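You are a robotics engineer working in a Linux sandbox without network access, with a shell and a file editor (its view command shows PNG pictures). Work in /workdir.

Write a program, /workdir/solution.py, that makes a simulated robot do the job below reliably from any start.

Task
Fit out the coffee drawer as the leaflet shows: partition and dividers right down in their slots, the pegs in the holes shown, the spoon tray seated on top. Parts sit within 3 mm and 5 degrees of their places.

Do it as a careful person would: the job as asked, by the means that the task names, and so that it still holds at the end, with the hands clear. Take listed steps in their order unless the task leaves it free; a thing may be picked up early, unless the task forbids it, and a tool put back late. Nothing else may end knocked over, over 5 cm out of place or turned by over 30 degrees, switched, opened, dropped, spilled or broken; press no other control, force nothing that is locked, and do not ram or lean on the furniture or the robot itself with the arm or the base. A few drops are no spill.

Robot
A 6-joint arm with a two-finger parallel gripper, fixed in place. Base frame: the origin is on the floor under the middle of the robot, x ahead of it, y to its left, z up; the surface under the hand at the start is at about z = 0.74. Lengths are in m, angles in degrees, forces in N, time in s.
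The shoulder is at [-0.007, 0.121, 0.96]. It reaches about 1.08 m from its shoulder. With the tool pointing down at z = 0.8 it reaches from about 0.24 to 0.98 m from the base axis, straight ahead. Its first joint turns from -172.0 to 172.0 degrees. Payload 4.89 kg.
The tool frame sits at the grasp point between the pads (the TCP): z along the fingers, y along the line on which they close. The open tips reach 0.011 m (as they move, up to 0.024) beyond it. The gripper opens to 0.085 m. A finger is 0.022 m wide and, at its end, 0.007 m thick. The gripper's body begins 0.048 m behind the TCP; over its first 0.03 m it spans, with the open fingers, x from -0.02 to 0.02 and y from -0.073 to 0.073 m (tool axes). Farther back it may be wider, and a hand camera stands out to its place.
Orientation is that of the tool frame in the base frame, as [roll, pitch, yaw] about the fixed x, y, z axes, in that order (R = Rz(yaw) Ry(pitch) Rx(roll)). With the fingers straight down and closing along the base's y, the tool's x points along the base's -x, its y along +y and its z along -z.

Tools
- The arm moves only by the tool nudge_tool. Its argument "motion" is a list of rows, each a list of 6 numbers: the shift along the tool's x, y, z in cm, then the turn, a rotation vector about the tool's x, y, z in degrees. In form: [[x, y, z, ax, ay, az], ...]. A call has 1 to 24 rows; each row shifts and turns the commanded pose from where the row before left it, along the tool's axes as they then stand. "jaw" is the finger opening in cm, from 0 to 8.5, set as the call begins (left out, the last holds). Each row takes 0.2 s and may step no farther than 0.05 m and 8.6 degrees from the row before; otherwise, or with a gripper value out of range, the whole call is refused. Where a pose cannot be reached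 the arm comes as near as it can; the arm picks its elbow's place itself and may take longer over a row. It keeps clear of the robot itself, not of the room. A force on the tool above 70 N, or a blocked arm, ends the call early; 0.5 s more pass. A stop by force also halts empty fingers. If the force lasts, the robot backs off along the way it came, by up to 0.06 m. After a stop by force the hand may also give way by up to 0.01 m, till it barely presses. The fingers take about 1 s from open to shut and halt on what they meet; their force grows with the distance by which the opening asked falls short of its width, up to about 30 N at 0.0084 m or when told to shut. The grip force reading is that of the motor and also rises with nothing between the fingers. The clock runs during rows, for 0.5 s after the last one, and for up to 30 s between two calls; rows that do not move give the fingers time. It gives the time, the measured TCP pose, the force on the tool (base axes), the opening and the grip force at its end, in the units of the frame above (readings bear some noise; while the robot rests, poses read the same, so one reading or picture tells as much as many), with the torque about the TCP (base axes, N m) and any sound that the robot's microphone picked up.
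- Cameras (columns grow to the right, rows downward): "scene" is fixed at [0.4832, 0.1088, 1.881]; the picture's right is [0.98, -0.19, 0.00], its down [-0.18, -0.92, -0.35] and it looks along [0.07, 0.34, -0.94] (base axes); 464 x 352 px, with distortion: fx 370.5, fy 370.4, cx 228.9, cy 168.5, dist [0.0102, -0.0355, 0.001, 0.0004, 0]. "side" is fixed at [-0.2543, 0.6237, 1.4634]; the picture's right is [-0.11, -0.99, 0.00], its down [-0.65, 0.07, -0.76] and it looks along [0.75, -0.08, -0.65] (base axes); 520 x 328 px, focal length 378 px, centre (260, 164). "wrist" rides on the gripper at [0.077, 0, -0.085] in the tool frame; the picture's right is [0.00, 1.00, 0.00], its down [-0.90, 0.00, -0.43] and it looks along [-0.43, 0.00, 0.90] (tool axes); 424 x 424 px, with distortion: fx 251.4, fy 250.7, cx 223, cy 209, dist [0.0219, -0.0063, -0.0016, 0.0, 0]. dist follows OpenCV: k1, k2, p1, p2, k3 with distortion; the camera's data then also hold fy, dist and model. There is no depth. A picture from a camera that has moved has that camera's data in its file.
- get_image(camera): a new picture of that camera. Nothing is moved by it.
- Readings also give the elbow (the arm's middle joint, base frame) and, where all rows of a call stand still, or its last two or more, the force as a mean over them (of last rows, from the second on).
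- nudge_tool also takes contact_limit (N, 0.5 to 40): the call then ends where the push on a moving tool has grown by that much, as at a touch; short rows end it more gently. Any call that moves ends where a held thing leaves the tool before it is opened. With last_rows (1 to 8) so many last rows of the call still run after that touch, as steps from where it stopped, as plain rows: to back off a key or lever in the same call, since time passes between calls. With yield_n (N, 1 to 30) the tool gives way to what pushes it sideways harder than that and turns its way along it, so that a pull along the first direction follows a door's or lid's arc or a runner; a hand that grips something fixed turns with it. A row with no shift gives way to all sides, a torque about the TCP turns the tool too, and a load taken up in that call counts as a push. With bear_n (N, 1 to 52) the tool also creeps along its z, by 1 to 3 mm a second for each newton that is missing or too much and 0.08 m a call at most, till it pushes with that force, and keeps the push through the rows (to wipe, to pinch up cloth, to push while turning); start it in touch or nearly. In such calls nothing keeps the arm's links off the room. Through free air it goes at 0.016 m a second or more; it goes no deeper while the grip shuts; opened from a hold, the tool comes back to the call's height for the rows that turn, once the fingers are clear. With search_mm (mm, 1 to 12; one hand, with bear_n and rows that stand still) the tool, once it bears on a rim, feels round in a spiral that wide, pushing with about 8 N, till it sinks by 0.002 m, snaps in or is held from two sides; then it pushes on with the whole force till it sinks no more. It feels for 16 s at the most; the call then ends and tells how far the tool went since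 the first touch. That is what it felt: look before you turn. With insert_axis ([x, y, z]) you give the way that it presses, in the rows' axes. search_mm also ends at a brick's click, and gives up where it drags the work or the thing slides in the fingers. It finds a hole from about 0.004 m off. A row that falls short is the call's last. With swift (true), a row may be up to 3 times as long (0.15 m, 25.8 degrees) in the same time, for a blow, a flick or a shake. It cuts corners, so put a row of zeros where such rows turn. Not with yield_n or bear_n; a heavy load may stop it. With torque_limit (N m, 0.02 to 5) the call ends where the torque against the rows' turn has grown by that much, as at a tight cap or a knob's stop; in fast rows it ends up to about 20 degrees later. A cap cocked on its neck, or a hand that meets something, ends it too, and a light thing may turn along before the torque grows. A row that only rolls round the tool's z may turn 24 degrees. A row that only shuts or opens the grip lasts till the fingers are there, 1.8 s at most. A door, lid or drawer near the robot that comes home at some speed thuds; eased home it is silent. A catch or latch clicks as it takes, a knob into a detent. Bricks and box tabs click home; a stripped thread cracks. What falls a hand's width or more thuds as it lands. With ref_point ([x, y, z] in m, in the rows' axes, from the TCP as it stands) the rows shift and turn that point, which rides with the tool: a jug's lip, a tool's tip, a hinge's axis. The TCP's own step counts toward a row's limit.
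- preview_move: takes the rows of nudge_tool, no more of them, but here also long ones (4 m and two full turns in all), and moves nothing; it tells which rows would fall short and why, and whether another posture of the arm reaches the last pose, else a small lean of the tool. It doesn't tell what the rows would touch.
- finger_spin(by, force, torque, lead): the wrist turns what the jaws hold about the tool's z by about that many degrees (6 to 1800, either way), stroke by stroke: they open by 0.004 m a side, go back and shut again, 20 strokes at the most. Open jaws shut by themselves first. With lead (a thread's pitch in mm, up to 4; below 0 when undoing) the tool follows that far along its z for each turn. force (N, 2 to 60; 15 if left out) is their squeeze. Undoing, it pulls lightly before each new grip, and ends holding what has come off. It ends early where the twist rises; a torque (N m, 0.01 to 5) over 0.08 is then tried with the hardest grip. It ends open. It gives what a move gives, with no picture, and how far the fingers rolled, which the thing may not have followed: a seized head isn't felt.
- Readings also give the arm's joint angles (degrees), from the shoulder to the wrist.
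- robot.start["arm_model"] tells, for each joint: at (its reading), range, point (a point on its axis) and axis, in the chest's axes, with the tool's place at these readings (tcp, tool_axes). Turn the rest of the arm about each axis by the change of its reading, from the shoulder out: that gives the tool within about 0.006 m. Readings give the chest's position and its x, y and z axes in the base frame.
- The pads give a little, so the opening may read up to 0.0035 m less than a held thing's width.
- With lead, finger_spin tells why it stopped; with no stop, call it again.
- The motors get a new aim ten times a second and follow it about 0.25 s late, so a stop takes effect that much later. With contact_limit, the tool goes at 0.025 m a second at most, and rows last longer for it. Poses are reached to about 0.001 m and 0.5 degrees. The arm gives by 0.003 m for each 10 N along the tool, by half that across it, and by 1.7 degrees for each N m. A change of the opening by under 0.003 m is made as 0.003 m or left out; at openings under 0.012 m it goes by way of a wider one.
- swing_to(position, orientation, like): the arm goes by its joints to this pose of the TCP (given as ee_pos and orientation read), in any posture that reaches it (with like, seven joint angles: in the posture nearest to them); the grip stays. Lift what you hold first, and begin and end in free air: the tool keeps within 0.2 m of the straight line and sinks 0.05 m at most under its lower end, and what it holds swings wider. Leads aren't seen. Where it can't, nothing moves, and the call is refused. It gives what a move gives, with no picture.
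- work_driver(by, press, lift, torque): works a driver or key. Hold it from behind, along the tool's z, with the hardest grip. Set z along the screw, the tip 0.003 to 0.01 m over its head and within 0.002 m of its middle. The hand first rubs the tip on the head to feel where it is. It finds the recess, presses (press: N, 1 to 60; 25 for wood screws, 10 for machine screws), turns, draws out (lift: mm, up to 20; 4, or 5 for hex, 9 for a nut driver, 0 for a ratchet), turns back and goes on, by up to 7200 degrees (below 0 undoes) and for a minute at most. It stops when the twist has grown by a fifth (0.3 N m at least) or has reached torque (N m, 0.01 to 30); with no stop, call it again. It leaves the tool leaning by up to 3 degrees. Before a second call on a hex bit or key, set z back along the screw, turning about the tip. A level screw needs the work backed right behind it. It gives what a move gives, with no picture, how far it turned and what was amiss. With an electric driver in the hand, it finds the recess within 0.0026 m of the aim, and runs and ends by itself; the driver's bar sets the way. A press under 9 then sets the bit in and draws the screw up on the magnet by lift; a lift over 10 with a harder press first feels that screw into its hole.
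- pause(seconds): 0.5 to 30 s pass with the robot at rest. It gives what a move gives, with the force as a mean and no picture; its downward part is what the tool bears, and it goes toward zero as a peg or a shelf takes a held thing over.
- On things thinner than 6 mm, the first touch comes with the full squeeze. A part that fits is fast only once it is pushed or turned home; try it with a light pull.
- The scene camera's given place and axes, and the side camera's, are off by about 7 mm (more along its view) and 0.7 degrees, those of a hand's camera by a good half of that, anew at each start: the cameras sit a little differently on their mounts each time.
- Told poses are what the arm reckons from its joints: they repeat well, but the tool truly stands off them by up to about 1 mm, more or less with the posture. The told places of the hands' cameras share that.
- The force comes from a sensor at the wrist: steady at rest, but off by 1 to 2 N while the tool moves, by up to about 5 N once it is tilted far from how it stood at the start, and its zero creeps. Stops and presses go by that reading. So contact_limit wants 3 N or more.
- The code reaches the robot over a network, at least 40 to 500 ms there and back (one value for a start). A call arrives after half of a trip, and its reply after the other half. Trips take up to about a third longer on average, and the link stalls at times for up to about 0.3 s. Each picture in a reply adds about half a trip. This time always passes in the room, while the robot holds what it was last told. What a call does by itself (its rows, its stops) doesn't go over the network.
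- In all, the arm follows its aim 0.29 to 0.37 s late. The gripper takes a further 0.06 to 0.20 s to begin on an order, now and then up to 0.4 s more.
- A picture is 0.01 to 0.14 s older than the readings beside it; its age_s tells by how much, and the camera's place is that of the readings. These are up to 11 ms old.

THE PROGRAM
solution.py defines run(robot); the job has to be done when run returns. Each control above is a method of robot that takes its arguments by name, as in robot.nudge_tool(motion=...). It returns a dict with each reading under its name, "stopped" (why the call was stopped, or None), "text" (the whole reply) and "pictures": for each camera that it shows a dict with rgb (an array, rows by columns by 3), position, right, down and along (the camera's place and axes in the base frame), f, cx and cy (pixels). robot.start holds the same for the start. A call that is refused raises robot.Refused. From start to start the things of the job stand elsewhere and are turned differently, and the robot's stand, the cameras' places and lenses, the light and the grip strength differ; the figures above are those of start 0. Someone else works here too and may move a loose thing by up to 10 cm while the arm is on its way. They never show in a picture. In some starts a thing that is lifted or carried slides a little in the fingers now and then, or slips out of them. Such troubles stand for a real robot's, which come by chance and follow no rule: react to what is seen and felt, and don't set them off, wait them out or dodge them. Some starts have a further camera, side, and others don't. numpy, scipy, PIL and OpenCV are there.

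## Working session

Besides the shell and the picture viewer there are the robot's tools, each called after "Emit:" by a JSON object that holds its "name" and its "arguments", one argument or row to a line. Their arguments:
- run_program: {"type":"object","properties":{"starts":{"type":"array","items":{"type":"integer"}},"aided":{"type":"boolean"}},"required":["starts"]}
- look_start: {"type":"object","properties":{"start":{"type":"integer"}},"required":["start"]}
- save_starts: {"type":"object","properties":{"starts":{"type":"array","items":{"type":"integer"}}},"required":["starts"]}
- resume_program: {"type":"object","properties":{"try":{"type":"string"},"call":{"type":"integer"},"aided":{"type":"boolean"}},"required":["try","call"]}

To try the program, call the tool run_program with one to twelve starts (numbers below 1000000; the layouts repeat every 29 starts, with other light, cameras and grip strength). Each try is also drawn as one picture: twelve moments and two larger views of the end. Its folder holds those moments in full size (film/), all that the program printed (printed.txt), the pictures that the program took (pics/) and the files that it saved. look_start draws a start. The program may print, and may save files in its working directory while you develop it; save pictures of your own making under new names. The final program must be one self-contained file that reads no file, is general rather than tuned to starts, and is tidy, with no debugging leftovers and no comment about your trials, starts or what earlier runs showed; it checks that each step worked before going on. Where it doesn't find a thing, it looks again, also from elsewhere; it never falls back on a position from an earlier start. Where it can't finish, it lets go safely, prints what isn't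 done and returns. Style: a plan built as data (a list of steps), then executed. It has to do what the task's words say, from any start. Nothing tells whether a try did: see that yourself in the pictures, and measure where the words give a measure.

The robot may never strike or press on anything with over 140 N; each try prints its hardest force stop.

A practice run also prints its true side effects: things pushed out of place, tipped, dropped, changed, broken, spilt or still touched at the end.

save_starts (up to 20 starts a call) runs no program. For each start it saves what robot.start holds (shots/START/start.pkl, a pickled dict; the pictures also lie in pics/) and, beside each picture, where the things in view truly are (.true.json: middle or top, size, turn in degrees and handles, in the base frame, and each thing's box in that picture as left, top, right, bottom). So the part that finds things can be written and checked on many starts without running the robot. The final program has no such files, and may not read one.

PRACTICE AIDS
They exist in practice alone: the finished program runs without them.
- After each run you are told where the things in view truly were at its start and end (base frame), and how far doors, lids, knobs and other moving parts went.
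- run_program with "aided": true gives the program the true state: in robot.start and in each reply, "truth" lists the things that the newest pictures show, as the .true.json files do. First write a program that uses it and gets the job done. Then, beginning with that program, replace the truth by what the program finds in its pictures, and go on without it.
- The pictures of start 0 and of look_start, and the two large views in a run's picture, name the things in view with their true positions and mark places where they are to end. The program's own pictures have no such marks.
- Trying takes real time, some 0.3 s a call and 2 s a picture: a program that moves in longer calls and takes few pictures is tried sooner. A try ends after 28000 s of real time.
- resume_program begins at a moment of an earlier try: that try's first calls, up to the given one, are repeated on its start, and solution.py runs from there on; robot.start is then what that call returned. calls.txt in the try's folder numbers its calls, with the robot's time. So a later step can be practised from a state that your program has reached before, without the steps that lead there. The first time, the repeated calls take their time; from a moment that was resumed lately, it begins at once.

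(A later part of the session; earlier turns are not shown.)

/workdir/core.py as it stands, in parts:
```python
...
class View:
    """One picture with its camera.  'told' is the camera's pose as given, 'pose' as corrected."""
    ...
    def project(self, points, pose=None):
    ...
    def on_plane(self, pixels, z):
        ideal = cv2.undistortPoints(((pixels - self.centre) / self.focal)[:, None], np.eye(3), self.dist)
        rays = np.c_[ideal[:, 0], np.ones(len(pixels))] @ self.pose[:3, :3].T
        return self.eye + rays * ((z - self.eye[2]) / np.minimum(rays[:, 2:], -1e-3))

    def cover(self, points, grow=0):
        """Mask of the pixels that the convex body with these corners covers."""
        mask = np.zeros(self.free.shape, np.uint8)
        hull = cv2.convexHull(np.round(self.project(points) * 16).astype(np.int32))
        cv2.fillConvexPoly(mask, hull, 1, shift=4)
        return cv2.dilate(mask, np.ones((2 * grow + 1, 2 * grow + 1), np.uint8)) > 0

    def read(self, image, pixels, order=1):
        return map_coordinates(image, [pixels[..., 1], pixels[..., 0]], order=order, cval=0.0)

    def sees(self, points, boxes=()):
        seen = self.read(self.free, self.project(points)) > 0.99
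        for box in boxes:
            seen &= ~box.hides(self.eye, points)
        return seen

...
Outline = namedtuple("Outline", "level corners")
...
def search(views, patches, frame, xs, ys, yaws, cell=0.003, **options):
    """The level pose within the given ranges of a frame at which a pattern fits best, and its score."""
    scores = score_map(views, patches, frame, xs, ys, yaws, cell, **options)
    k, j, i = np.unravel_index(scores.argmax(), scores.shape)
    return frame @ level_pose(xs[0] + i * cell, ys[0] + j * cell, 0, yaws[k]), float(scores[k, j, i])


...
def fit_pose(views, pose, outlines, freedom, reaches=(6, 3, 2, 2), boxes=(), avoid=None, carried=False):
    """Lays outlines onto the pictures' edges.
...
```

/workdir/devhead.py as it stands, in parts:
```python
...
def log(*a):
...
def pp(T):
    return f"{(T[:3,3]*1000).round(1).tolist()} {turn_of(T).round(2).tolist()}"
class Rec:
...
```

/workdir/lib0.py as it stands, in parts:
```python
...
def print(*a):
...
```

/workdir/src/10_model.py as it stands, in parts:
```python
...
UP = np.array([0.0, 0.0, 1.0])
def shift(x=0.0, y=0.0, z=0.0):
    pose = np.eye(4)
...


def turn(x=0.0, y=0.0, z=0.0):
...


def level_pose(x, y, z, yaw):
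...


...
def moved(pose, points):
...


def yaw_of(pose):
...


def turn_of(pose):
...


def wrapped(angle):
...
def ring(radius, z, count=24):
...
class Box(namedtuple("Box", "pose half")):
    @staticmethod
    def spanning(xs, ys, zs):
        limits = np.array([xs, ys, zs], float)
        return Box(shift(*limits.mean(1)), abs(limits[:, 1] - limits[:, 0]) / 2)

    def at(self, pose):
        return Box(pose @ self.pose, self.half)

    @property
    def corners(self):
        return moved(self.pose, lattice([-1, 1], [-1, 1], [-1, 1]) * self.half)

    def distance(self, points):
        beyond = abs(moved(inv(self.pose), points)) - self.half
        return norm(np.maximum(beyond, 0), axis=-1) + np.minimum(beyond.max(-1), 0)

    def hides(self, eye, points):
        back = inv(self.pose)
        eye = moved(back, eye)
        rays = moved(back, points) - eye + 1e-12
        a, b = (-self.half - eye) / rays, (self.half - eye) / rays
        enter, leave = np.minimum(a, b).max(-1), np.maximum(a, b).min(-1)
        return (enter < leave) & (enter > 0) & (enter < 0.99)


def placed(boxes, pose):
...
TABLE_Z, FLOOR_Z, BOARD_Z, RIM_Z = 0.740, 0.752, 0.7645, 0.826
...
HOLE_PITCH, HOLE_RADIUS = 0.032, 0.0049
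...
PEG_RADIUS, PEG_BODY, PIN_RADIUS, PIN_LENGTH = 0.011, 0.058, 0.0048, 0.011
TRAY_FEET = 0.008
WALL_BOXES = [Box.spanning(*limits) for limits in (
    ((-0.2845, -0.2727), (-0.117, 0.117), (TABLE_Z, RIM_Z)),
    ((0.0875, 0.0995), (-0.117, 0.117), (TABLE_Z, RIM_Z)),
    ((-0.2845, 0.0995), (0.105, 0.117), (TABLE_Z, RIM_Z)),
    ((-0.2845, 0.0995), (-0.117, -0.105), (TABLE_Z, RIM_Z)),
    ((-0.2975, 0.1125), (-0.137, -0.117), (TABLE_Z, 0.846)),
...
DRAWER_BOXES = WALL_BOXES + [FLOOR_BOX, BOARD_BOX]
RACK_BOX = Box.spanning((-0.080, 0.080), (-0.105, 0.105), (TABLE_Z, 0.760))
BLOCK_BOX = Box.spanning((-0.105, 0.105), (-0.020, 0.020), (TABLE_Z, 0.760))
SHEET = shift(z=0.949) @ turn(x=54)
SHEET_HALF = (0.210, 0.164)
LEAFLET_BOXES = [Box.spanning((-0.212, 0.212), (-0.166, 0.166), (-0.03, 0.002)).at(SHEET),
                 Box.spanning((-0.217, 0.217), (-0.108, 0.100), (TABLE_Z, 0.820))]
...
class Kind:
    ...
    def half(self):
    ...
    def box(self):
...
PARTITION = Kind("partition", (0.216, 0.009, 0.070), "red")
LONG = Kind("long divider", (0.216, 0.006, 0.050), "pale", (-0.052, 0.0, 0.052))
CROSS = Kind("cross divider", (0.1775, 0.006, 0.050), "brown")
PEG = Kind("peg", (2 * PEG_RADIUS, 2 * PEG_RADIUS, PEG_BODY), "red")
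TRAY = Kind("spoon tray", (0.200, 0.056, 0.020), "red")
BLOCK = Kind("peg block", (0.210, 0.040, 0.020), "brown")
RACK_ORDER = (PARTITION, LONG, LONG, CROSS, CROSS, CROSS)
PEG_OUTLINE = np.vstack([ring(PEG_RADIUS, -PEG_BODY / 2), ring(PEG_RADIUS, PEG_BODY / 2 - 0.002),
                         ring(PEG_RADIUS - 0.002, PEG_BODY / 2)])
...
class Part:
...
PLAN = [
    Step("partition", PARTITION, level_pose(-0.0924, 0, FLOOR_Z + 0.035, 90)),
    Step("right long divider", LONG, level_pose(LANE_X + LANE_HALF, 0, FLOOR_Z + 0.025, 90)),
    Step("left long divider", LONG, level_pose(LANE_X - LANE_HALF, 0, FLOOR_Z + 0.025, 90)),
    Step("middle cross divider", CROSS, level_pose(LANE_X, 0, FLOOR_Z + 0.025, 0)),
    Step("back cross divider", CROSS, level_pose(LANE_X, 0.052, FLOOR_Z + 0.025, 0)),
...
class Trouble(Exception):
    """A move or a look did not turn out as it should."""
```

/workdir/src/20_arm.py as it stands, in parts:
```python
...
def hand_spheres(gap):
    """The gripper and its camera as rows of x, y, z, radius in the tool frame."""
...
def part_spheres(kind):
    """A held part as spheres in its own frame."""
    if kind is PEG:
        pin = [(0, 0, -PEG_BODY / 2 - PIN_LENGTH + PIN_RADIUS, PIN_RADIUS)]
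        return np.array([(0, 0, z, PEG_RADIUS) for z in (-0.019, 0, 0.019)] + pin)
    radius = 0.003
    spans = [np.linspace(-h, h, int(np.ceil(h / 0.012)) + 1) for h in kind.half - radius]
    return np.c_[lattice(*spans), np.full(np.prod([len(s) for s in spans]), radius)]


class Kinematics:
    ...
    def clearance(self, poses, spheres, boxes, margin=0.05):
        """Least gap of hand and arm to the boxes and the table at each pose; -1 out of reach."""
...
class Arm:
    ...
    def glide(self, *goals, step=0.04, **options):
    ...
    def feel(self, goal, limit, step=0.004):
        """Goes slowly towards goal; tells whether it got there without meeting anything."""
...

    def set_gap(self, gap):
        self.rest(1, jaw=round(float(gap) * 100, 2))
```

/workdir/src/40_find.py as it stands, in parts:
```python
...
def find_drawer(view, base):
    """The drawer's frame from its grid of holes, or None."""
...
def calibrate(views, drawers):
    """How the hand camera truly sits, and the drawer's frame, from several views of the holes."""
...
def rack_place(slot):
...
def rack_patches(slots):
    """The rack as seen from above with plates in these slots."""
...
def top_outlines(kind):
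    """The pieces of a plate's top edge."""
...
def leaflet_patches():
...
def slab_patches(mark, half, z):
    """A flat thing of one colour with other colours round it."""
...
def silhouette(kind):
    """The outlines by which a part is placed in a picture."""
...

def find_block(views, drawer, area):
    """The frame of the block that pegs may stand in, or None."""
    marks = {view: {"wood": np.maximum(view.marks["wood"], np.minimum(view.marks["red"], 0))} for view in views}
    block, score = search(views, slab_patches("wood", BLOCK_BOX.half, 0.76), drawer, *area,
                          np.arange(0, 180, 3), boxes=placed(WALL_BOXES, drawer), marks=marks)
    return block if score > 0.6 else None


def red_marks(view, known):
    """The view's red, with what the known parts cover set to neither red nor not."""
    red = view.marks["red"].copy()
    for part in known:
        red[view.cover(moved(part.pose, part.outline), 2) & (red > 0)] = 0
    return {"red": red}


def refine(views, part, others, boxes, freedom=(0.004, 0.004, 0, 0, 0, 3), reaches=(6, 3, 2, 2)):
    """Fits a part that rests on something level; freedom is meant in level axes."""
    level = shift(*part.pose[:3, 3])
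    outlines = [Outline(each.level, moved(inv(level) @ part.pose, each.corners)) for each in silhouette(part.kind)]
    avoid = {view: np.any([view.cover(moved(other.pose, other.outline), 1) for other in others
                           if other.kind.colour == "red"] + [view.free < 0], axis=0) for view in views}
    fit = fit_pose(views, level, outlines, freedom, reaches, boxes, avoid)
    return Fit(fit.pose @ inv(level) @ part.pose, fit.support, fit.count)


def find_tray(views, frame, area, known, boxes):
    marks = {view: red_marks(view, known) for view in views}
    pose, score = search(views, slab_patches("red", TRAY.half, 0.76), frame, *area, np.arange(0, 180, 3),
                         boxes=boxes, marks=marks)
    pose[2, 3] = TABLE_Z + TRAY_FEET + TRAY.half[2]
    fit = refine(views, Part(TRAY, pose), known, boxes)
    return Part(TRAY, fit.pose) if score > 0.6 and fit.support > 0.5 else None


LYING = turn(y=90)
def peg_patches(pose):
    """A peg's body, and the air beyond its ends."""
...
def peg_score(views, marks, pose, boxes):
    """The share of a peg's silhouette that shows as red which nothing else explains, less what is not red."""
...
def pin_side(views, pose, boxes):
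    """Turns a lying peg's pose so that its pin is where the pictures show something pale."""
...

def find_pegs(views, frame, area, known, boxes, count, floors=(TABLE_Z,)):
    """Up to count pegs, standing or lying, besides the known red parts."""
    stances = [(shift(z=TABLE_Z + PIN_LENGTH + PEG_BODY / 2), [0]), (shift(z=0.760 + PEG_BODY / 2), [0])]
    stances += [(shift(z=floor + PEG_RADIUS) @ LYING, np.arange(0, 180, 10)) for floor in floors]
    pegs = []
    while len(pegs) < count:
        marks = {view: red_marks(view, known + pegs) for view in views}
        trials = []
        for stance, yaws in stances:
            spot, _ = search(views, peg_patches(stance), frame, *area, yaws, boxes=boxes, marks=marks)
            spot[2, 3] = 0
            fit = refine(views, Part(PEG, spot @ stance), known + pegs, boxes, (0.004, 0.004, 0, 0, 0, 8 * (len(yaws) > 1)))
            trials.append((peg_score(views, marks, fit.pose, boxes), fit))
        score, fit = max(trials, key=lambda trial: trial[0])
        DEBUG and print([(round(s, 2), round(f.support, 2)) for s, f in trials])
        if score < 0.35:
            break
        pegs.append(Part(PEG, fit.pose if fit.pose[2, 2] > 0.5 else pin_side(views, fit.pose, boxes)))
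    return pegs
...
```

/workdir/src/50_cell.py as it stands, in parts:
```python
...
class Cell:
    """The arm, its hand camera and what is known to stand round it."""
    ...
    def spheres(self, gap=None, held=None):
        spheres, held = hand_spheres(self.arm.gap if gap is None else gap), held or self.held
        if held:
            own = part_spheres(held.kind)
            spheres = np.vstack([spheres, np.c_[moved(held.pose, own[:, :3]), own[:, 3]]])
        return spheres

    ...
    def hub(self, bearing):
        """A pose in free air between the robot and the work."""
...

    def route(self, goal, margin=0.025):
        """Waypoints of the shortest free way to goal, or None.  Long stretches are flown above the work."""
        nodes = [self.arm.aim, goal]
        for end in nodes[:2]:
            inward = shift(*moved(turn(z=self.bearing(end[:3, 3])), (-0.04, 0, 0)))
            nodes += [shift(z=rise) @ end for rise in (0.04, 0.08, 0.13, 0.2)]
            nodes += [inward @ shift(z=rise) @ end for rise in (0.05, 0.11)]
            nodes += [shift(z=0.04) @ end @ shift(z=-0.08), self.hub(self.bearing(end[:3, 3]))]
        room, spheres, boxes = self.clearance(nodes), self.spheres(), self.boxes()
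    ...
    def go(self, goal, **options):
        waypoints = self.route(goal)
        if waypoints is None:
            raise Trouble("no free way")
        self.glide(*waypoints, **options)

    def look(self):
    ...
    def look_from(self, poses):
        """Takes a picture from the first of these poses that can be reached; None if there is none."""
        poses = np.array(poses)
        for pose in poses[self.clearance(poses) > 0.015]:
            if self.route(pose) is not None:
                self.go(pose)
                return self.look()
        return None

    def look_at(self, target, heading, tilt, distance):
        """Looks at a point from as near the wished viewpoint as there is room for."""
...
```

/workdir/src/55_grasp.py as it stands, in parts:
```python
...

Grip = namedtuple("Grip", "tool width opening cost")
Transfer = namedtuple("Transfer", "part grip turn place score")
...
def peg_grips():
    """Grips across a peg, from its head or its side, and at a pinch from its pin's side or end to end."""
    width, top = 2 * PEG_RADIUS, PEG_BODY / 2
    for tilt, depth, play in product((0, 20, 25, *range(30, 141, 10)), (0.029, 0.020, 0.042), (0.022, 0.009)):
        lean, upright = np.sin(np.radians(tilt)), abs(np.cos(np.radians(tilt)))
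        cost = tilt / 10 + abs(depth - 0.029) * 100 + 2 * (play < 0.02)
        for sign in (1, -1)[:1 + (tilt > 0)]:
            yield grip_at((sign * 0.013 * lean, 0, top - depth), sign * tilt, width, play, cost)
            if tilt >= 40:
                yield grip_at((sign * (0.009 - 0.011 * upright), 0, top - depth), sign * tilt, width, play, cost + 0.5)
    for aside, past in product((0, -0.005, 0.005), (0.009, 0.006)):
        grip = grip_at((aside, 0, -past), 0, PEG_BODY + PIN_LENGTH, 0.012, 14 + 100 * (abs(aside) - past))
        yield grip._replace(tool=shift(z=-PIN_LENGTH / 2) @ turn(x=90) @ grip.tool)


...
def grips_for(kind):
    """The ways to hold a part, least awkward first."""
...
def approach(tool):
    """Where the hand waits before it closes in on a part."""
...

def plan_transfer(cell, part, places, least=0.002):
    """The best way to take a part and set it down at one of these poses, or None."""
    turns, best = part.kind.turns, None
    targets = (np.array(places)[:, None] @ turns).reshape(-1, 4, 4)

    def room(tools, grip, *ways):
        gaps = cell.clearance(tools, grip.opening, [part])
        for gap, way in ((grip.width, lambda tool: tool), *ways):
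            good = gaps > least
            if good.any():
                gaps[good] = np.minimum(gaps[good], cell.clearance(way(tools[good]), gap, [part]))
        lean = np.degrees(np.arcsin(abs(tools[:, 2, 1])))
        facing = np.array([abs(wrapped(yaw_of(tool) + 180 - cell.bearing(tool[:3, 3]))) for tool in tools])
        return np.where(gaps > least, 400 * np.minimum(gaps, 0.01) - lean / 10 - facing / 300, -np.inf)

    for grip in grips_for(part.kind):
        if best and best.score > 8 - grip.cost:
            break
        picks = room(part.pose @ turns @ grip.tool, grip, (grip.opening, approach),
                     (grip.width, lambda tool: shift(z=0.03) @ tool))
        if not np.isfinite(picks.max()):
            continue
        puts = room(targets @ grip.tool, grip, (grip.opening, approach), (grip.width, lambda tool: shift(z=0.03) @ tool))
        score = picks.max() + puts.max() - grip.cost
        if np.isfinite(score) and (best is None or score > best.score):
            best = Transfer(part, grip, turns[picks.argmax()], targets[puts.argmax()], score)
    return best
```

```bash
cd /workdir && python3 - <<'E'
s=open('/workdir/src/55_grasp.py').read()
s=s.replace("product((0, -0.005, 0.005), (0.009, 0.006))","product((0, -0.004, 0.004, -0.008, 0.008), (0.009, 0.006))")
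a=s.index('def plan_transfer')
s=s[:a]+'''def plan_transfer(cell, part, places):
    """The best way to take a part and set it down at one of these poses, or None."""
    turns, best = part.kind.turns, None

    def merits(tools, grip):
        gaps = np.full(len(tools), 0.01)
        for gap, poses in ((grip.opening, tools), (grip.width, tools), (grip.opening, approach(tools)),
                           (grip.width, shift(z=LIFT) @ tools)):
            good = gaps > LEAST_GAP
            if good.any():
                gaps[good] = np.minimum(gaps[good], cell.clearance(poses[good], gap, [part]))
        askew = [abs(tool[2, 1]) * 6 + abs(wrapped(yaw_of(tool) + 180 - cell.bearing(tool[:3, 3]))) / 300
                 for tool in tools]
        return np.where(gaps > LEAST_GAP, 400 * gaps - askew, -np.inf)

    for grip in grips_for(part.kind):
        if best and grip.cost > best.grip.cost + min(8 - best.score - best.grip.cost, 3):
            break
        picks = merits(part.pose @ turns @ grip.tool, grip)
        puts = merits(places @ grip.tool, grip) if np.isfinite(picks.max()) else picks
        score = picks.max() + puts.max() - grip.cost
        if np.isfinite(score) and (best is None or score > best.score):
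            best = Transfer(part, grip, turns[picks.argmax()], places[puts.argmax()], score)
    return best
'''
s=s.replace('''Grip = namedtuple''','''LIFT, LEAST_GAP = 0.03, 0.002

Grip = namedtuple''')
open('/workdir/src/55_grasp.py','w').write(s)

s=open('/workdir/src/50_cell.py').read()
s=s.replace('''        waypoints = self.route(goal)
        if waypoints is None:''','''        waypoints = self.route(goal, 0.025) or self.route(goal, 0.003)
        if waypoints is None:''').replace("def route(self, goal, margin=0.025):","def route(self, goal, margin):").replace("if self.route(pose) is not None:","if self.route(pose, 0.003):")
s=s.replace("hand_spheres(self.arm.gap if gap is None else gap)","hand_spheres(round(self.arm.gap if gap is None else gap, 3))")
open('/workdir/src/50_cell.py','w').write(s)

s=open('/workdir/src/20_arm.py').read()
s=s.replace('''    @property
    def force(self):
        return np.array(self.reading.get("mean force", self.reading["wrist_force"]), float)

''','')
s=s.replace('''    def set_gap(''','''    def load(self):
        """Force and torque on the resting tool."""
        self.rest()
        return np.r_[self.reading.get("mean force", self.reading["wrist_force"]), self.reading["moment"]]

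    def set_gap(''')
open('/workdir/src/20_arm.py','w').write(s)

s=open('/workdir/src/40_find.py').read()
a=s.index('def find_pegs')
s=s[:a]+'''def find_pegs(views, frame, area, known, boxes, count):
    """Up to count pegs, standing or lying, besides the known parts."""
    blocks = [part.kind.box.at(part.pose) for part in known if part.kind is BLOCK]
    stances = ((shift(z=TABLE_Z + PIN_LENGTH + PEG_BODY / 2), [0]),
               (shift(z=TABLE_Z + PEG_RADIUS) @ LYING, np.arange(0, 180, 10)))
    pegs = []
    while len(pegs) < count:
        marks = {view: red_marks(view, known + pegs) for view in views}
        trials = []
        for stance, yaws in stances:
            spot, _ = search(views, peg_patches(stance), frame, *area, yaws, boxes=boxes, marks=marks)
            pose = level_pose(*spot[:2, 3], 0, yaw_of(spot)) @ stance
            if len(yaws) == 1 and any(block.distance(pose[:3, 3] * (1, 1, 0) + TABLE_Z * UP) < 0.001 for block in blocks):
                pose[2, 3] = TABLE_Z + BLOCK.size[2] + PEG_BODY / 2
            fit = refine(views, Part(PEG, pose), known + pegs, boxes)
            trials.append((peg_score(views, marks, fit.pose, boxes), fit))
        score, fit = max(trials, key=lambda trial: trial[0])
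        if score < 0.35:
            break
        pegs.append(Part(PEG, fit.pose if fit.pose[2, 2] > 0.5 else pin_side(views, fit.pose, boxes)))
    return pegs
'''
s=s.replace('''    for part in known:
        red[view.cover(moved(part.pose, part.outline), 2) & (red > 0)] = 0
    return {"red": red}
''','''    red[red_cover(view, known, 2) & (red > 0)] = 0
    return {"red": red}
''')
s=s.replace('''def red_marks(''','''def red_cover(view, parts, grow):
    masks = [view.cover(moved(part.pose, part.outline), grow) for part in parts if part.kind.colour == "red"]
    return np.any(masks + [view.free < 0], axis=0)


def red_marks(''')
a=s.index('def refine('); b=s.index('def find_tray')
s=s[:a]+'''def refine(views, part, others, boxes, freedom=(0.005, 0.005, 0, 0, 0, 5), reaches=(8, 4, 2, 2)):
    """Fits a part to the pictures; freedom is meant along and about level axes."""
    if part.kind is PEG and part.pose[2, 2] > 0.99:
        freedom = (*freedom[:5], 0)
    level = shift(*part.pose[:3, 3])
    outlines = [Outline(each.level, moved(inv(level) @ part.pose, each.corners)) for each in silhouette(part.kind)]
    avoid = {view: red_cover(view, others, 1) for view in views} if part.kind.colour == "red" else None
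    fit = fit_pose(views, level, outlines, freedom, reaches, boxes, avoid)
    return fit._replace(pose=fit.pose @ inv(level) @ part.pose)


'''+s[b:]
s=s.replace('''    if kind is PEG:
        return [Outline("red", PEG_OUTLINE)]
    return [Outline("red", kind.box.corners)] if kind is TRAY else top_outlines(kind)''','''    if kind in RACK_ORDER:
        return top_outlines(kind)
    return [Outline(kind.colour, PEG_OUTLINE if kind is PEG else kind.box.corners)]''')
a=s.index('def find_block'); b=s.index('def red_cover')
s=s[:a]+'''def find_block(views, frame, area, boxes):
    """The block that pegs may stand in, or None."""
    marks = {view: {"wood": np.maximum(view.marks["wood"], np.minimum(view.marks["red"], 0))} for view in views}
    pose, score = search(views, slab_patches("wood", BLOCK.half, 0.76), frame, *area, np.arange(0, 180, 3),
                         boxes=boxes, marks=marks)
    pose[2, 3] = TABLE_Z + BLOCK.half[2]
    return Part(BLOCK, refine(views, Part(BLOCK, pose), [], boxes, reaches=(4, 2, 2)).pose) if score > 0.55 else None


'''+s[b:]
open('/workdir/src/40_find.py','w').write(s)
s=open('/workdir/src/10_model.py').read()
s=s.replace('''BLOCK_BOX = Box.spanning((-0.105, 0.105), (-0.020, 0.020), (TABLE_Z, 0.760))
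''','')
open('/workdir/src/10_model.py','w').write(s)
E
cat > src/60_survey.py <<'E'


# ------------------------------------------------------------------------ keeping track of things

# Viewpoints in the drawer's frame: x, y, heading, tilt, distance.
HOLE_VIEWS = ((0, 0, 180, 0, 0.21), (0, 0, 135, 25, 0.22), (0, 0, 90, 0, 0.30), (0, 0, 90, 22, 0.23),
              (0, 0, 45, 25, 0.22), (0, 0, 0, 0, 0.21), (0, 0, 0, -15, 0.28))
RACK_VIEWS = ((-0.47, -0.03, 90, 0, 0.40), (-0.47, 0.0, 150, 10, 0.38))
LOOSE_VIEWS = ((0.25, -0.12, 90, 0, 0.37), (0.27, -0.08, 20, 15, 0.36), (0.27, 0.10, 20, 15, 0.36),
               (0.29, 0.10, 90, 5, 0.37), (0.22, 0.18, 100, 25, 0.35))
RACK_AREA, LOOSE_AREA = ((-0.62, -0.36), (-0.25, 0.22)), ((0.11, 0.50), (-0.34, 0.36))


class Bench:
    """Finds the drawer, the things round it and the parts, and finds parts again that have moved."""

    def __init__(self, cell):
        self.cell, self.drawer, self.rack, self.fitted = cell, None, None, {}

    def loose(self, *kinds):
        return [part for part in self.cell.parts if part.kind in kinds and part not in self.fitted.values()]

    def others(self, part):
        return [other for other in self.cell.parts if other is not part]

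    def screens(self, *ignored):
        """What may stand between the camera and a part."""
        parts = [part for part in self.cell.parts if part.kind.colour != "red" and part not in ignored]
        return placed(WALL_BOXES, self.drawer) + [box for part in parts for box in part.boxes]

    def sweep(self, spots, z=TABLE_Z):
        views = [self.cell.look_at(moved(self.drawer, (x, y, z)), yaw_of(self.drawer) + heading, tilt, distance)
                 for x, y, heading, tilt, distance in spots]
        return [view for view in views if view]

    def survey(self):
        self.locate_drawer()
        self.locate_leaflet()
        self.measure_drawer()
        self.locate_rack()
        self.locate_loose(self.sweep(LOOSE_VIEWS), self.drawer, LOOSE_AREA)
        del self.cell.fixtures["unseen"]

    def locate_drawer(self):
        """A first idea of the drawer's frame, from the fixed camera or else from the hand's."""
        cell, base = self.cell, self.cell.kinematics.base
        scene = View(cell.robot.start["pictures"]["scene"])
        self.drawer = find_drawer(scene, base)
        aim = cell.bearing(scene.on_plane(scene.centre[None], TABLE_Z)[0])
        for offset in (-45, 45):
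            if self.drawer is None:
                cell.go(cell.hub(aim + offset))
                self.drawer = find_drawer(View(cell.robot.get_image(camera="scene")["pictures"]["scene"]), base)
        for offset in (20, 0, -20, -40, 40):
            if self.drawer is None:
                cell.go(cell.hub(aim + offset) @ turn(y=-20))
                self.drawer = find_drawer(cell.look(), base)
        if self.drawer is None:
            raise Trouble("the drawer is not to be seen")

    def locate_leaflet(self):
        """Until the leaflet is found, all the room behind the drawer counts as taken."""
        self.cell.fixtures["leaflet"] = [Box.spanning((-0.40, 0.17), (0.12, 0.5), (TABLE_Z, 1.1)).at(self.drawer)]
        for heading in (90, 70, 110):
            views = self.sweep([(-0.1, 0.25, heading, 48, 0.45)], SHEET[2, 3])
            leaflet, score = search(views, leaflet_patches(), self.drawer, (-0.25, 0.05), (0.16, 0.38),
                                    np.arange(-20, 25, 2), 0.004)
            note("leaflet", pp(inv(self.drawer) @ leaflet), score)
            if score > 0.4:
                self.cell.fixtures["leaflet"] = placed(LEAFLET_BOXES, leaflet)
                return

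    def measure_drawer(self):
        """Finds the drawer's frame exactly, and with it how the hand camera sits."""
        sights = [(view, find_drawer(view, self.cell.kinematics.base)) for view in self.sweep(HOLE_VIEWS, BOARD_Z)]
        sights = [(view, frame) for view, frame in sights if frame is not None]
        if len(sights) < 4:
            raise Trouble("the drawer's holes are not to be seen")
        middle = np.median([frame[:3, 3] for _, frame in sights], axis=0)
        sights = [(view, frame) for view, frame in sights if norm(frame[:3, 3] - middle) < HOLE_PITCH * 0.6]
        self.cell.correction, drawer, error = calibrate(*zip(*sights))
        self.drawer = level_pose(*drawer[:2, 3], 0, yaw_of(drawer))
        note("cal", len(sights), pp(self.cell.correction), pp(drawer), error)
        self.cell.fixtures["drawer"] = placed(DRAWER_BOXES, self.drawer)

    def locate_rack(self):
        views = self.sweep(RACK_VIEWS)
        self.cell.tint = views[0].tint
        self.rack, score = search(views, rack_patches(range(6)), self.drawer, *RACK_AREA, np.arange(0, 360, 2))
        note("rack", pp(inv(self.drawer) @ self.rack), score)
        if score < 0.6:
            raise Trouble("the rack is not to be seen")
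        self.cell.fixtures["rack"] = [RACK_BOX.at(self.rack)]
        for slot, kind in enumerate(RACK_ORDER):
            plate = Part(kind, self.rack @ rack_place(slot))
            plate.pose = refine(views, plate, [], [], (0.003, 0.003, 0, 0, 0, 1.5), (3, 2, 2)).pose
            self.cell.parts.append(plate)

    def missing(self, kind):
        return sum(step.kind is kind for step in PLAN) - sum(part.kind is kind for part in self.cell.parts)

    def locate_loose(self, views, frame, area):
        """Checks the loose parts that these views show, and adds those that are missing."""
        parts = self.cell.parts
        for part in self.loose(BLOCK, TRAY, PEG):
            fit = refine(views, part, self.others(part), self.screens(part))
            if fit.count > 60 and fit.support > 0.5:
                part.pose = fit.pose
            elif sum(view.sees(part.pose[None, :3, 3], self.screens(part))[0] for view in views) > 1:
                parts.remove(part)
        if not self.loose(BLOCK):
            parts += filter(None, [find_block(views, frame, area, self.screens())])
        if self.missing(TRAY):
            parts += filter(None, [find_tray(views, frame, area, parts, self.screens())])
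        parts += find_pegs(views, frame, area, parts, self.screens(), self.missing(PEG))
        for part in self.loose(BLOCK, TRAY, PEG):
            note("loose", part.kind.name, pp(inv(self.drawer) @ part.pose))

    def look_round(self, point):
        bearing = self.cell.bearing(point)
        views = [self.cell.look_at(np.r_[point[:2], BOARD_Z], bearing + heading, tilt, 0.33)
                 for heading, tilt in ((-70, 12), (0, 0), (70, 12))]
        return [view for view in views if view]

    def find_again(self, kind, near):
        """Looks for the missing parts of a kind: near a point first, then all over the table."""
        spots = [near] + [moved(self.drawer, (x, y, 0)) for x, y in
                          ((0.3, -0.15), (0.3, 0.15), (0, 0), (0, -0.27), (-0.25, 0), (-0.3, -0.27), (-0.5, 0))]
        for spot in spots:
            if not self.missing(kind):
                return
            views = self.look_round(spot)
            frame, area = shift(*spot[:2]), ((-0.17, 0.17), (-0.17, 0.17))
            if kind in RACK_ORDER:
                raise Trouble("plate lost")
            self.locate_loose(views, frame, area)
        if self.missing(kind):
            raise GiveUp(f"a {kind.name} is not to be found")
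E
cat > src/70_job.py <<'E'


# ----------------------------------------------------------------------------------- the work

PUSH, GIVE = 14, 0.0003
ATTEMPTS = 8

# For each kind: the height above its seat from which it is felt in, the heights at which the side
# load is taken off, and the offsets (mm, in the part's frame) to try when it does not go in.
Fitting = namedtuple("Fitting", "hover stages offsets")
PLATE_OFFSETS = ((0, 0), (1.2, 0), (-1.2, 0), (2.4, 0), (-2.4, 0))
FITTING = {
    PARTITION: Fitting(0.072, (0.055, 0.035, 0.012, -0.003), PLATE_OFFSETS),
    LONG: Fitting(0.072, (0.055, 0.035, 0.012, -0.003), PLATE_OFFSETS),
    CROSS: Fitting(0.076, (0.056, 0.042, 0.029, 0.017, -0.003), PLATE_OFFSETS),
    PEG: Fitting(0.017, (0.005, -0.003), [(0, 0), *ring(2, 0, 6)[:, :2], *ring(4, 0, 10)[:, :2]]),
    TRAY: Fitting(0.014, (0.003, -0.003), ((0, 0), (1.5, 0), (-1.5, 0), (0, 1.5), (0, -1.5), (3, 0), (-3, 0))),
}


class Job:
    """Carries out the plan's steps, checking each."""

    def __init__(self, robot):
        self.cell = Cell(robot)
        self.arm, self.bench = self.cell.arm, Bench(self.cell)
        self.grip, self.last_seen = None, None

    def carry_out(self, step):
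        for _ in range(ATTEMPTS):
            try:
                if self.bench.missing(step.kind):
                    self.bench.find_again(step.kind, self.last_seen)
                if self.attempt(step):
                    return
            except Trouble as trouble:
                note("TROUBLE", step.label, trouble)
                self.recover()
        raise GiveUp(f"the {step.label} would not go in")

    def attempt(self, step):
        place = self.bench.drawer @ step.place
        parts = self.bench.loose(step.kind)
        places = place[None] if step.kind in RACK_ORDER else place @ step.kind.turns
        transfer = self.best_transfer(parts[:1] if step.kind in RACK_ORDER else parts, places)
        if transfer is None:
            self.restage(parts, places)
            return False
        self.take(transfer)
        self.insert(transfer.place)
        return self.verify(step, self.let_go())

    def best_transfer(self, parts, places):
        """Of parts of one kind, the easiest to bring to one of the places; those standing go first."""
        transfers = []
        for part in sorted(parts, key=lambda part: -round(part.pose[2, 2])):
            if not transfers or part.pose[2, 2] > 0.5:
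                transfers += filter(None, [plan_transfer(self.cell, part, places)])
        return max(transfers, key=lambda transfer: transfer.score, default=None)

    # --- taking and leaving

    def take(self, transfer):
        cell, arm, part, grip = self.cell, self.arm, transfer.part, transfer.grip
        note("take", part.kind.name, pp(grip.tool), grip.opening, transfer.score)
        self.last_seen = part.pose[:3, 3].copy()
        arm.set_gap(grip.opening)
        cell.go(approach(part.pose @ transfer.turn @ grip.tool))
        fit = refine([cell.look()], part, self.bench.others(part), self.bench.screens(part))
        note("seen", pp(inv(part.pose) @ fit.pose), fit.support, fit.count)
        if fit.support < 0.55 or fit.count < 40:
            cell.parts.remove(part)
            raise Trouble(f"the {part.kind.name} is not where it was")
        part.pose = fit.pose
        tool = part.pose @ transfer.turn @ grip.tool
        if cell.clearance(tool, ignored=[part])[0] < 0:
            raise Trouble(f"the {part.kind.name} has moved out of reach")
        if arm.feel(tool, 6, 0.005):
            arm.set_gap(0)
        if abs(arm.gap - grip.width) > 0.004:
            arm.set_gap(grip.opening)
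            cell.glide(approach(tool))
            cell.parts.remove(part)
            raise Trouble(f"the fingers missed the {part.kind.name}")
        slack = inv(arm.pose) @ tool
        self.grip = grip
        cell.held = Part(part.kind, shift(slack[0, 3], 0, slack[2, 3]) @ turn(y=turn_of(slack)[1]) @ inv(grip.tool))
        cell.parts.remove(part)
        cell.glide(shift(z=LIFT) @ arm.aim)

    def let_go(self):
        cell, arm = self.cell, self.arm
        part = Part(cell.held.kind, arm.pose @ cell.held.pose)
        arm.set_gap(self.grip.opening)
        cell.held = None
        cell.parts.append(part)
        self.last_seen = part.pose[:3, 3].copy()
        cell.glide(approach(arm.aim))
        return part

    def set_down(self, place):
        """Stands the held part on the table."""
        seat = place @ inv(self.cell.held.pose)
        self.cell.go(shift(z=LIFT) @ seat)
        self.arm.feel(shift(z=-0.003) @ seat, 5)
        part = self.let_go()
        part.pose = place
        return part

    def recover(self):
        """After a mishap: notes a part that has left the fingers, or sets down one that is still there."""
        cell, arm = self.cell, self.arm
        if cell.held and abs(arm.gap - self.grip.width) > 0.004:
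            self.last_seen, cell.held = arm.pose[:3, 3], None
            note("LOST", pp(inv(self.bench.drawer) @ arm.pose))
        if cell.held:
            raise GiveUp("still holding")

    # --- making a part easier to take

    def free_places(self, kind):
        """Poses on bare table in front of the drawer in which a part could rest."""
        view, = self.bench.sweep([(0.05, -0.25, 90, 0, 0.4)])
        rest = shift(z=TABLE_Z + PEG_RADIUS) @ LYING if kind is PEG else shift(z=TABLE_Z + TRAY_FEET + kind.half[2])
        margin = np.vstack([ring(radius, TABLE_Z) for radius in np.arange(0.01, max(kind.half) + 0.03, 0.01)])
        for x, y in product((0.1, 0.2, 0.0, -0.1), (-0.24, -0.28)):
            spot = self.bench.drawer @ shift(x, y)
            pixels = view.project(moved(spot, margin))
            if (view.read(view.marks["warm"], pixels) < 0).mean() > 0.9:
                yield from (spot @ turn(z=yaw) @ rest for yaw in (270, 240, 300, 210, 330, 180, 0))

    def restage(self, parts, places):
        """Moves a part that no grip brings home to open table, from where one does."""
        kind, cell = parts[0].kind, self.cell
        for spot in self.free_places(kind):
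            for part in parts:
                start, part.pose = part.pose, spot
                onward = plan_transfer(cell, part, places)
                part.pose = start
                transfer = onward and plan_transfer(cell, part, spot @ kind.turns)
                if transfer:
                    self.take(transfer)
                    self.set_down(transfer.place).pose = spot
                    return
                if onward and self.make_room(part, spot @ kind.turns):
                    return
        raise GiveUp(f"no grip reaches the {kind.name}")

    def make_room(self, part, places):
        """Shifts the block a little if that frees a part."""
        for block in self.bench.loose(BLOCK):
            start = block.pose
            away = np.sign(moved(inv(start), part.pose[:3, 3])[1])
            for along, across in product((0, 0.02, -0.02), (0.015, 0.025)):
                block.pose = goal = start @ shift(along, -away * across)
                spheres = part_spheres(BLOCK)
                fits = all((box.distance(moved(goal, spheres[:, :3])) > 0.005).all() for box in self.cell.boxes(block, part))
                frees = fits and plan_transfer(self.cell, part, places)
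                block.pose = start
                transfer = frees and plan_transfer(self.cell, block, goal @ BLOCK.turns)
                if transfer:
                    note("make room", along, across)
                    self.take(transfer._replace(place=goal @ transfer.turn))
                    self.set_down(goal @ transfer.turn)
                    return True
        return False

    # --- fitting

    def insert(self, place):
        cell, arm, held = self.cell, self.arm, self.cell.held
        fitting = FITTING[held.kind]
        over = shift(z=0.105) @ place @ inv(held.pose) @ shift(x=0.035) if held.kind in RACK_ORDER else \
            shift(z=0.05) @ place @ inv(held.pose)
        cell.go(over)
        view = cell.look()
        avoid = {view: red_cover(view, cell.parts, 1)} if held.kind.colour == "red" else None
        free = fit_pose([view], held.pose, silhouette(held.kind), (0.005, 0.002, 0.005, 0, 4, 1), (10, 5, 2, 2), carried=True, avoid=avoid)
        fit = fit_pose([view], held.pose, silhouette(held.kind), (0.003, 0.002, 0, 0, 0, 1), (10, 5, 2, 2), carried=True, avoid=avoid)
        note("inhand", pp(inv(held.pose) @ fit.pose), fit.support, fit.count, '|', pp(inv(held.pose) @ free.pose), free.support)
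        if fit.support > 0.5:
            held.pose = held.pose @ shift(x=(inv(held.pose) @ fit.pose)[0, 3])
        if held.kind is CROSS:
            place = place @ shift(x=-0.0008)
        above = shift(z=arm.aim[2, 3] - (place @ inv(held.pose))[2, 3]) @ place @ inv(held.pose)
        cell.glide(above, shift(z=fitting.hover) @ place @ inv(held.pose))
        zero = arm.load()
        for offset in fitting.offsets:
            seat = place @ shift(*np.array(offset) / 1000) @ inv(held.pose)
            height = self.lower(seat, fitting.stages, zero)
            note("lowered", offset, height * 1000)
            if height < 0.002:
                return
            cell.glide(shift(z=0.004) @ arm.aim)
        note("not in")

    def lower(self, seat, stages, zero):
        """Feels the held part down, easing side loads on the way; tells how high it is left."""
        arm = self.arm
        height = arm.pose[2, 3] - seat[2, 3]
        if norm(arm.aim[:2, 3] - seat[:2, 3]) > 0.0005:
            self.cell.glide(shift(z=arm.aim[2, 3] - seat[2, 3]) @ seat)
        for stage in stages:
            if stage < height:
                arrived = arm.feel(shift(z=stage) @ seat, PUSH)
                load = arm.load() - zero
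                height = arm.pose[2, 3] - seat[2, 3]
                pitch = load[3:] @ seat[:3, 1]
                note("  stage", stage, arrived, round(height * 1000, 1), (seat[:3, :3].T @ load[:3]).round(1), (seat[:3, :3].T @ load[3:]).round(2))
                if not arrived:
                    break
                seat = shift(*seat[:3, 3] + GIVE * load[:3] * (1, 1, 0)) @ turn(z=3 * load[5]) @ shift(*-seat[:3, 3]) @ seat
        return height

    def verify(self, step, part):
        bench = self.bench
        place = bench.drawer @ step.place
        heading = yaw_of(bench.drawer)
        views = [self.cell.look_at(place[:3, 3] + part.kind.half[2] * UP, heading + each, 15, 0.24) for each in (45, 135)]
        part.pose = place
        fit = refine(views, part, bench.others(part), bench.screens(part), (0.002, 0.002, 0.004, 2, 2, 1), (4, 2, 2))
        note("verify", step.label, pp(inv(place) @ fit.pose), fit.support, fit.count)
        bench.fitted[step.label] = part
        return True


def run(robot):
    job = Job(robot)
    try:
        job.bench.survey()
        for step in PLAN:
            job.carry_out(step)
    except (Trouble, GiveUp) as trouble:
        print("Stopped:", trouble)
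        note("Stopped:", trouble)
    job.cell.go(job.cell.hub(job.cell.bearing(job.arm.pose[:3, 3])))
    left = [step.label for step in PLAN if step.label not in job.bench.fitted]
    print("Not done: " + ", ".join(left) if left else "The drawer is fitted out.")
E
cat >> src/10_model.py <<'E'


class GiveUp(Exception):
    """The job cannot be finished."""
E
cat > dev.py <<'E'

note = log
_run = run
def run(robot):
    try:
        _run(Rec(robot))
    except Exception:
        log(_tb.format_exc()); print(_tb.format_exc())
E
python3 build.py devhead.py dev.py && python3 -c "import solution" && rm -f log.txt
```

```text
(no output)
```

Emit:
{"name": "run_program", "arguments": {
  "starts": [1],
  "aided": true
}}

```text
start 1: the program ran to its end; ended at 761 s after 417 calls; force stops 0; side effects: none; picture: runs/012_start1/film.png
truly, at the start (base frame, m): coffee drawer middle [0.541, 0.446, 0.793], turned -39.0 degrees; drawer partition middle [0.378, 0.667, 0.781], turned 44.0 degrees; long divider middle [0.353, 0.693, 0.771], turned 44.0 degrees; long divider middle [0.328, 0.719, 0.771], turned 44.0 degrees; cross divider middle [0.303, 0.745, 0.771], turned 44.0 degrees; cross divider middle [0.278, 0.771, 0.771], turned 44.0 degrees; cross divider middle [0.253, 0.797, 0.771], turned 44.0 degrees; saucer peg middle [0.644, 0.175, 0.774], turned -176.0 degrees; saucer peg middle [0.773, 0.272, 0.783], turned -39.0 degrees; saucer peg middle [0.807, 0.314, 0.783], turned -39.0 degrees; saucer peg middle [0.888, 0.326, 0.751], turned -129.0 degrees; spoon tray middle [0.897, 0.156, 0.754], turned -116.0 degrees; drilled peg block middle [0.79, 0.293, 0.75], turned -39.0 degrees
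truly, at the end (base frame, m): coffee drawer middle [0.542, 0.446, 0.793], turned -39.0 degrees; drawer partition middle [0.559, 0.468, 0.787], turned 51.0 degrees; long divider middle [0.509, 0.509, 0.777], turned 51.0 degrees; long divider middle [0.463, 0.545, 0.777], turned 51.0 degrees; cross divider middle [0.486, 0.527, 0.777], turned -38.0 degrees; cross divider middle [0.518, 0.567, 0.777], turned -38.0 degrees; cross divider middle [0.455, 0.485, 0.816], turned -39.0 degrees; saucer peg middle [0.563, 0.403, 0.787], turned 152.0 degrees; saucer peg middle [0.623, 0.477, 0.787], turned -53.0 degrees; saucer peg middle [0.698, 0.417, 0.787], turned -69.0 degrees; saucer peg middle [0.638, 0.343, 0.787], turned 171.0 degrees; spoon tray middle [0.483, 0.528, 0.837], turned -34.0 degrees
The drawer is fitted out.
```

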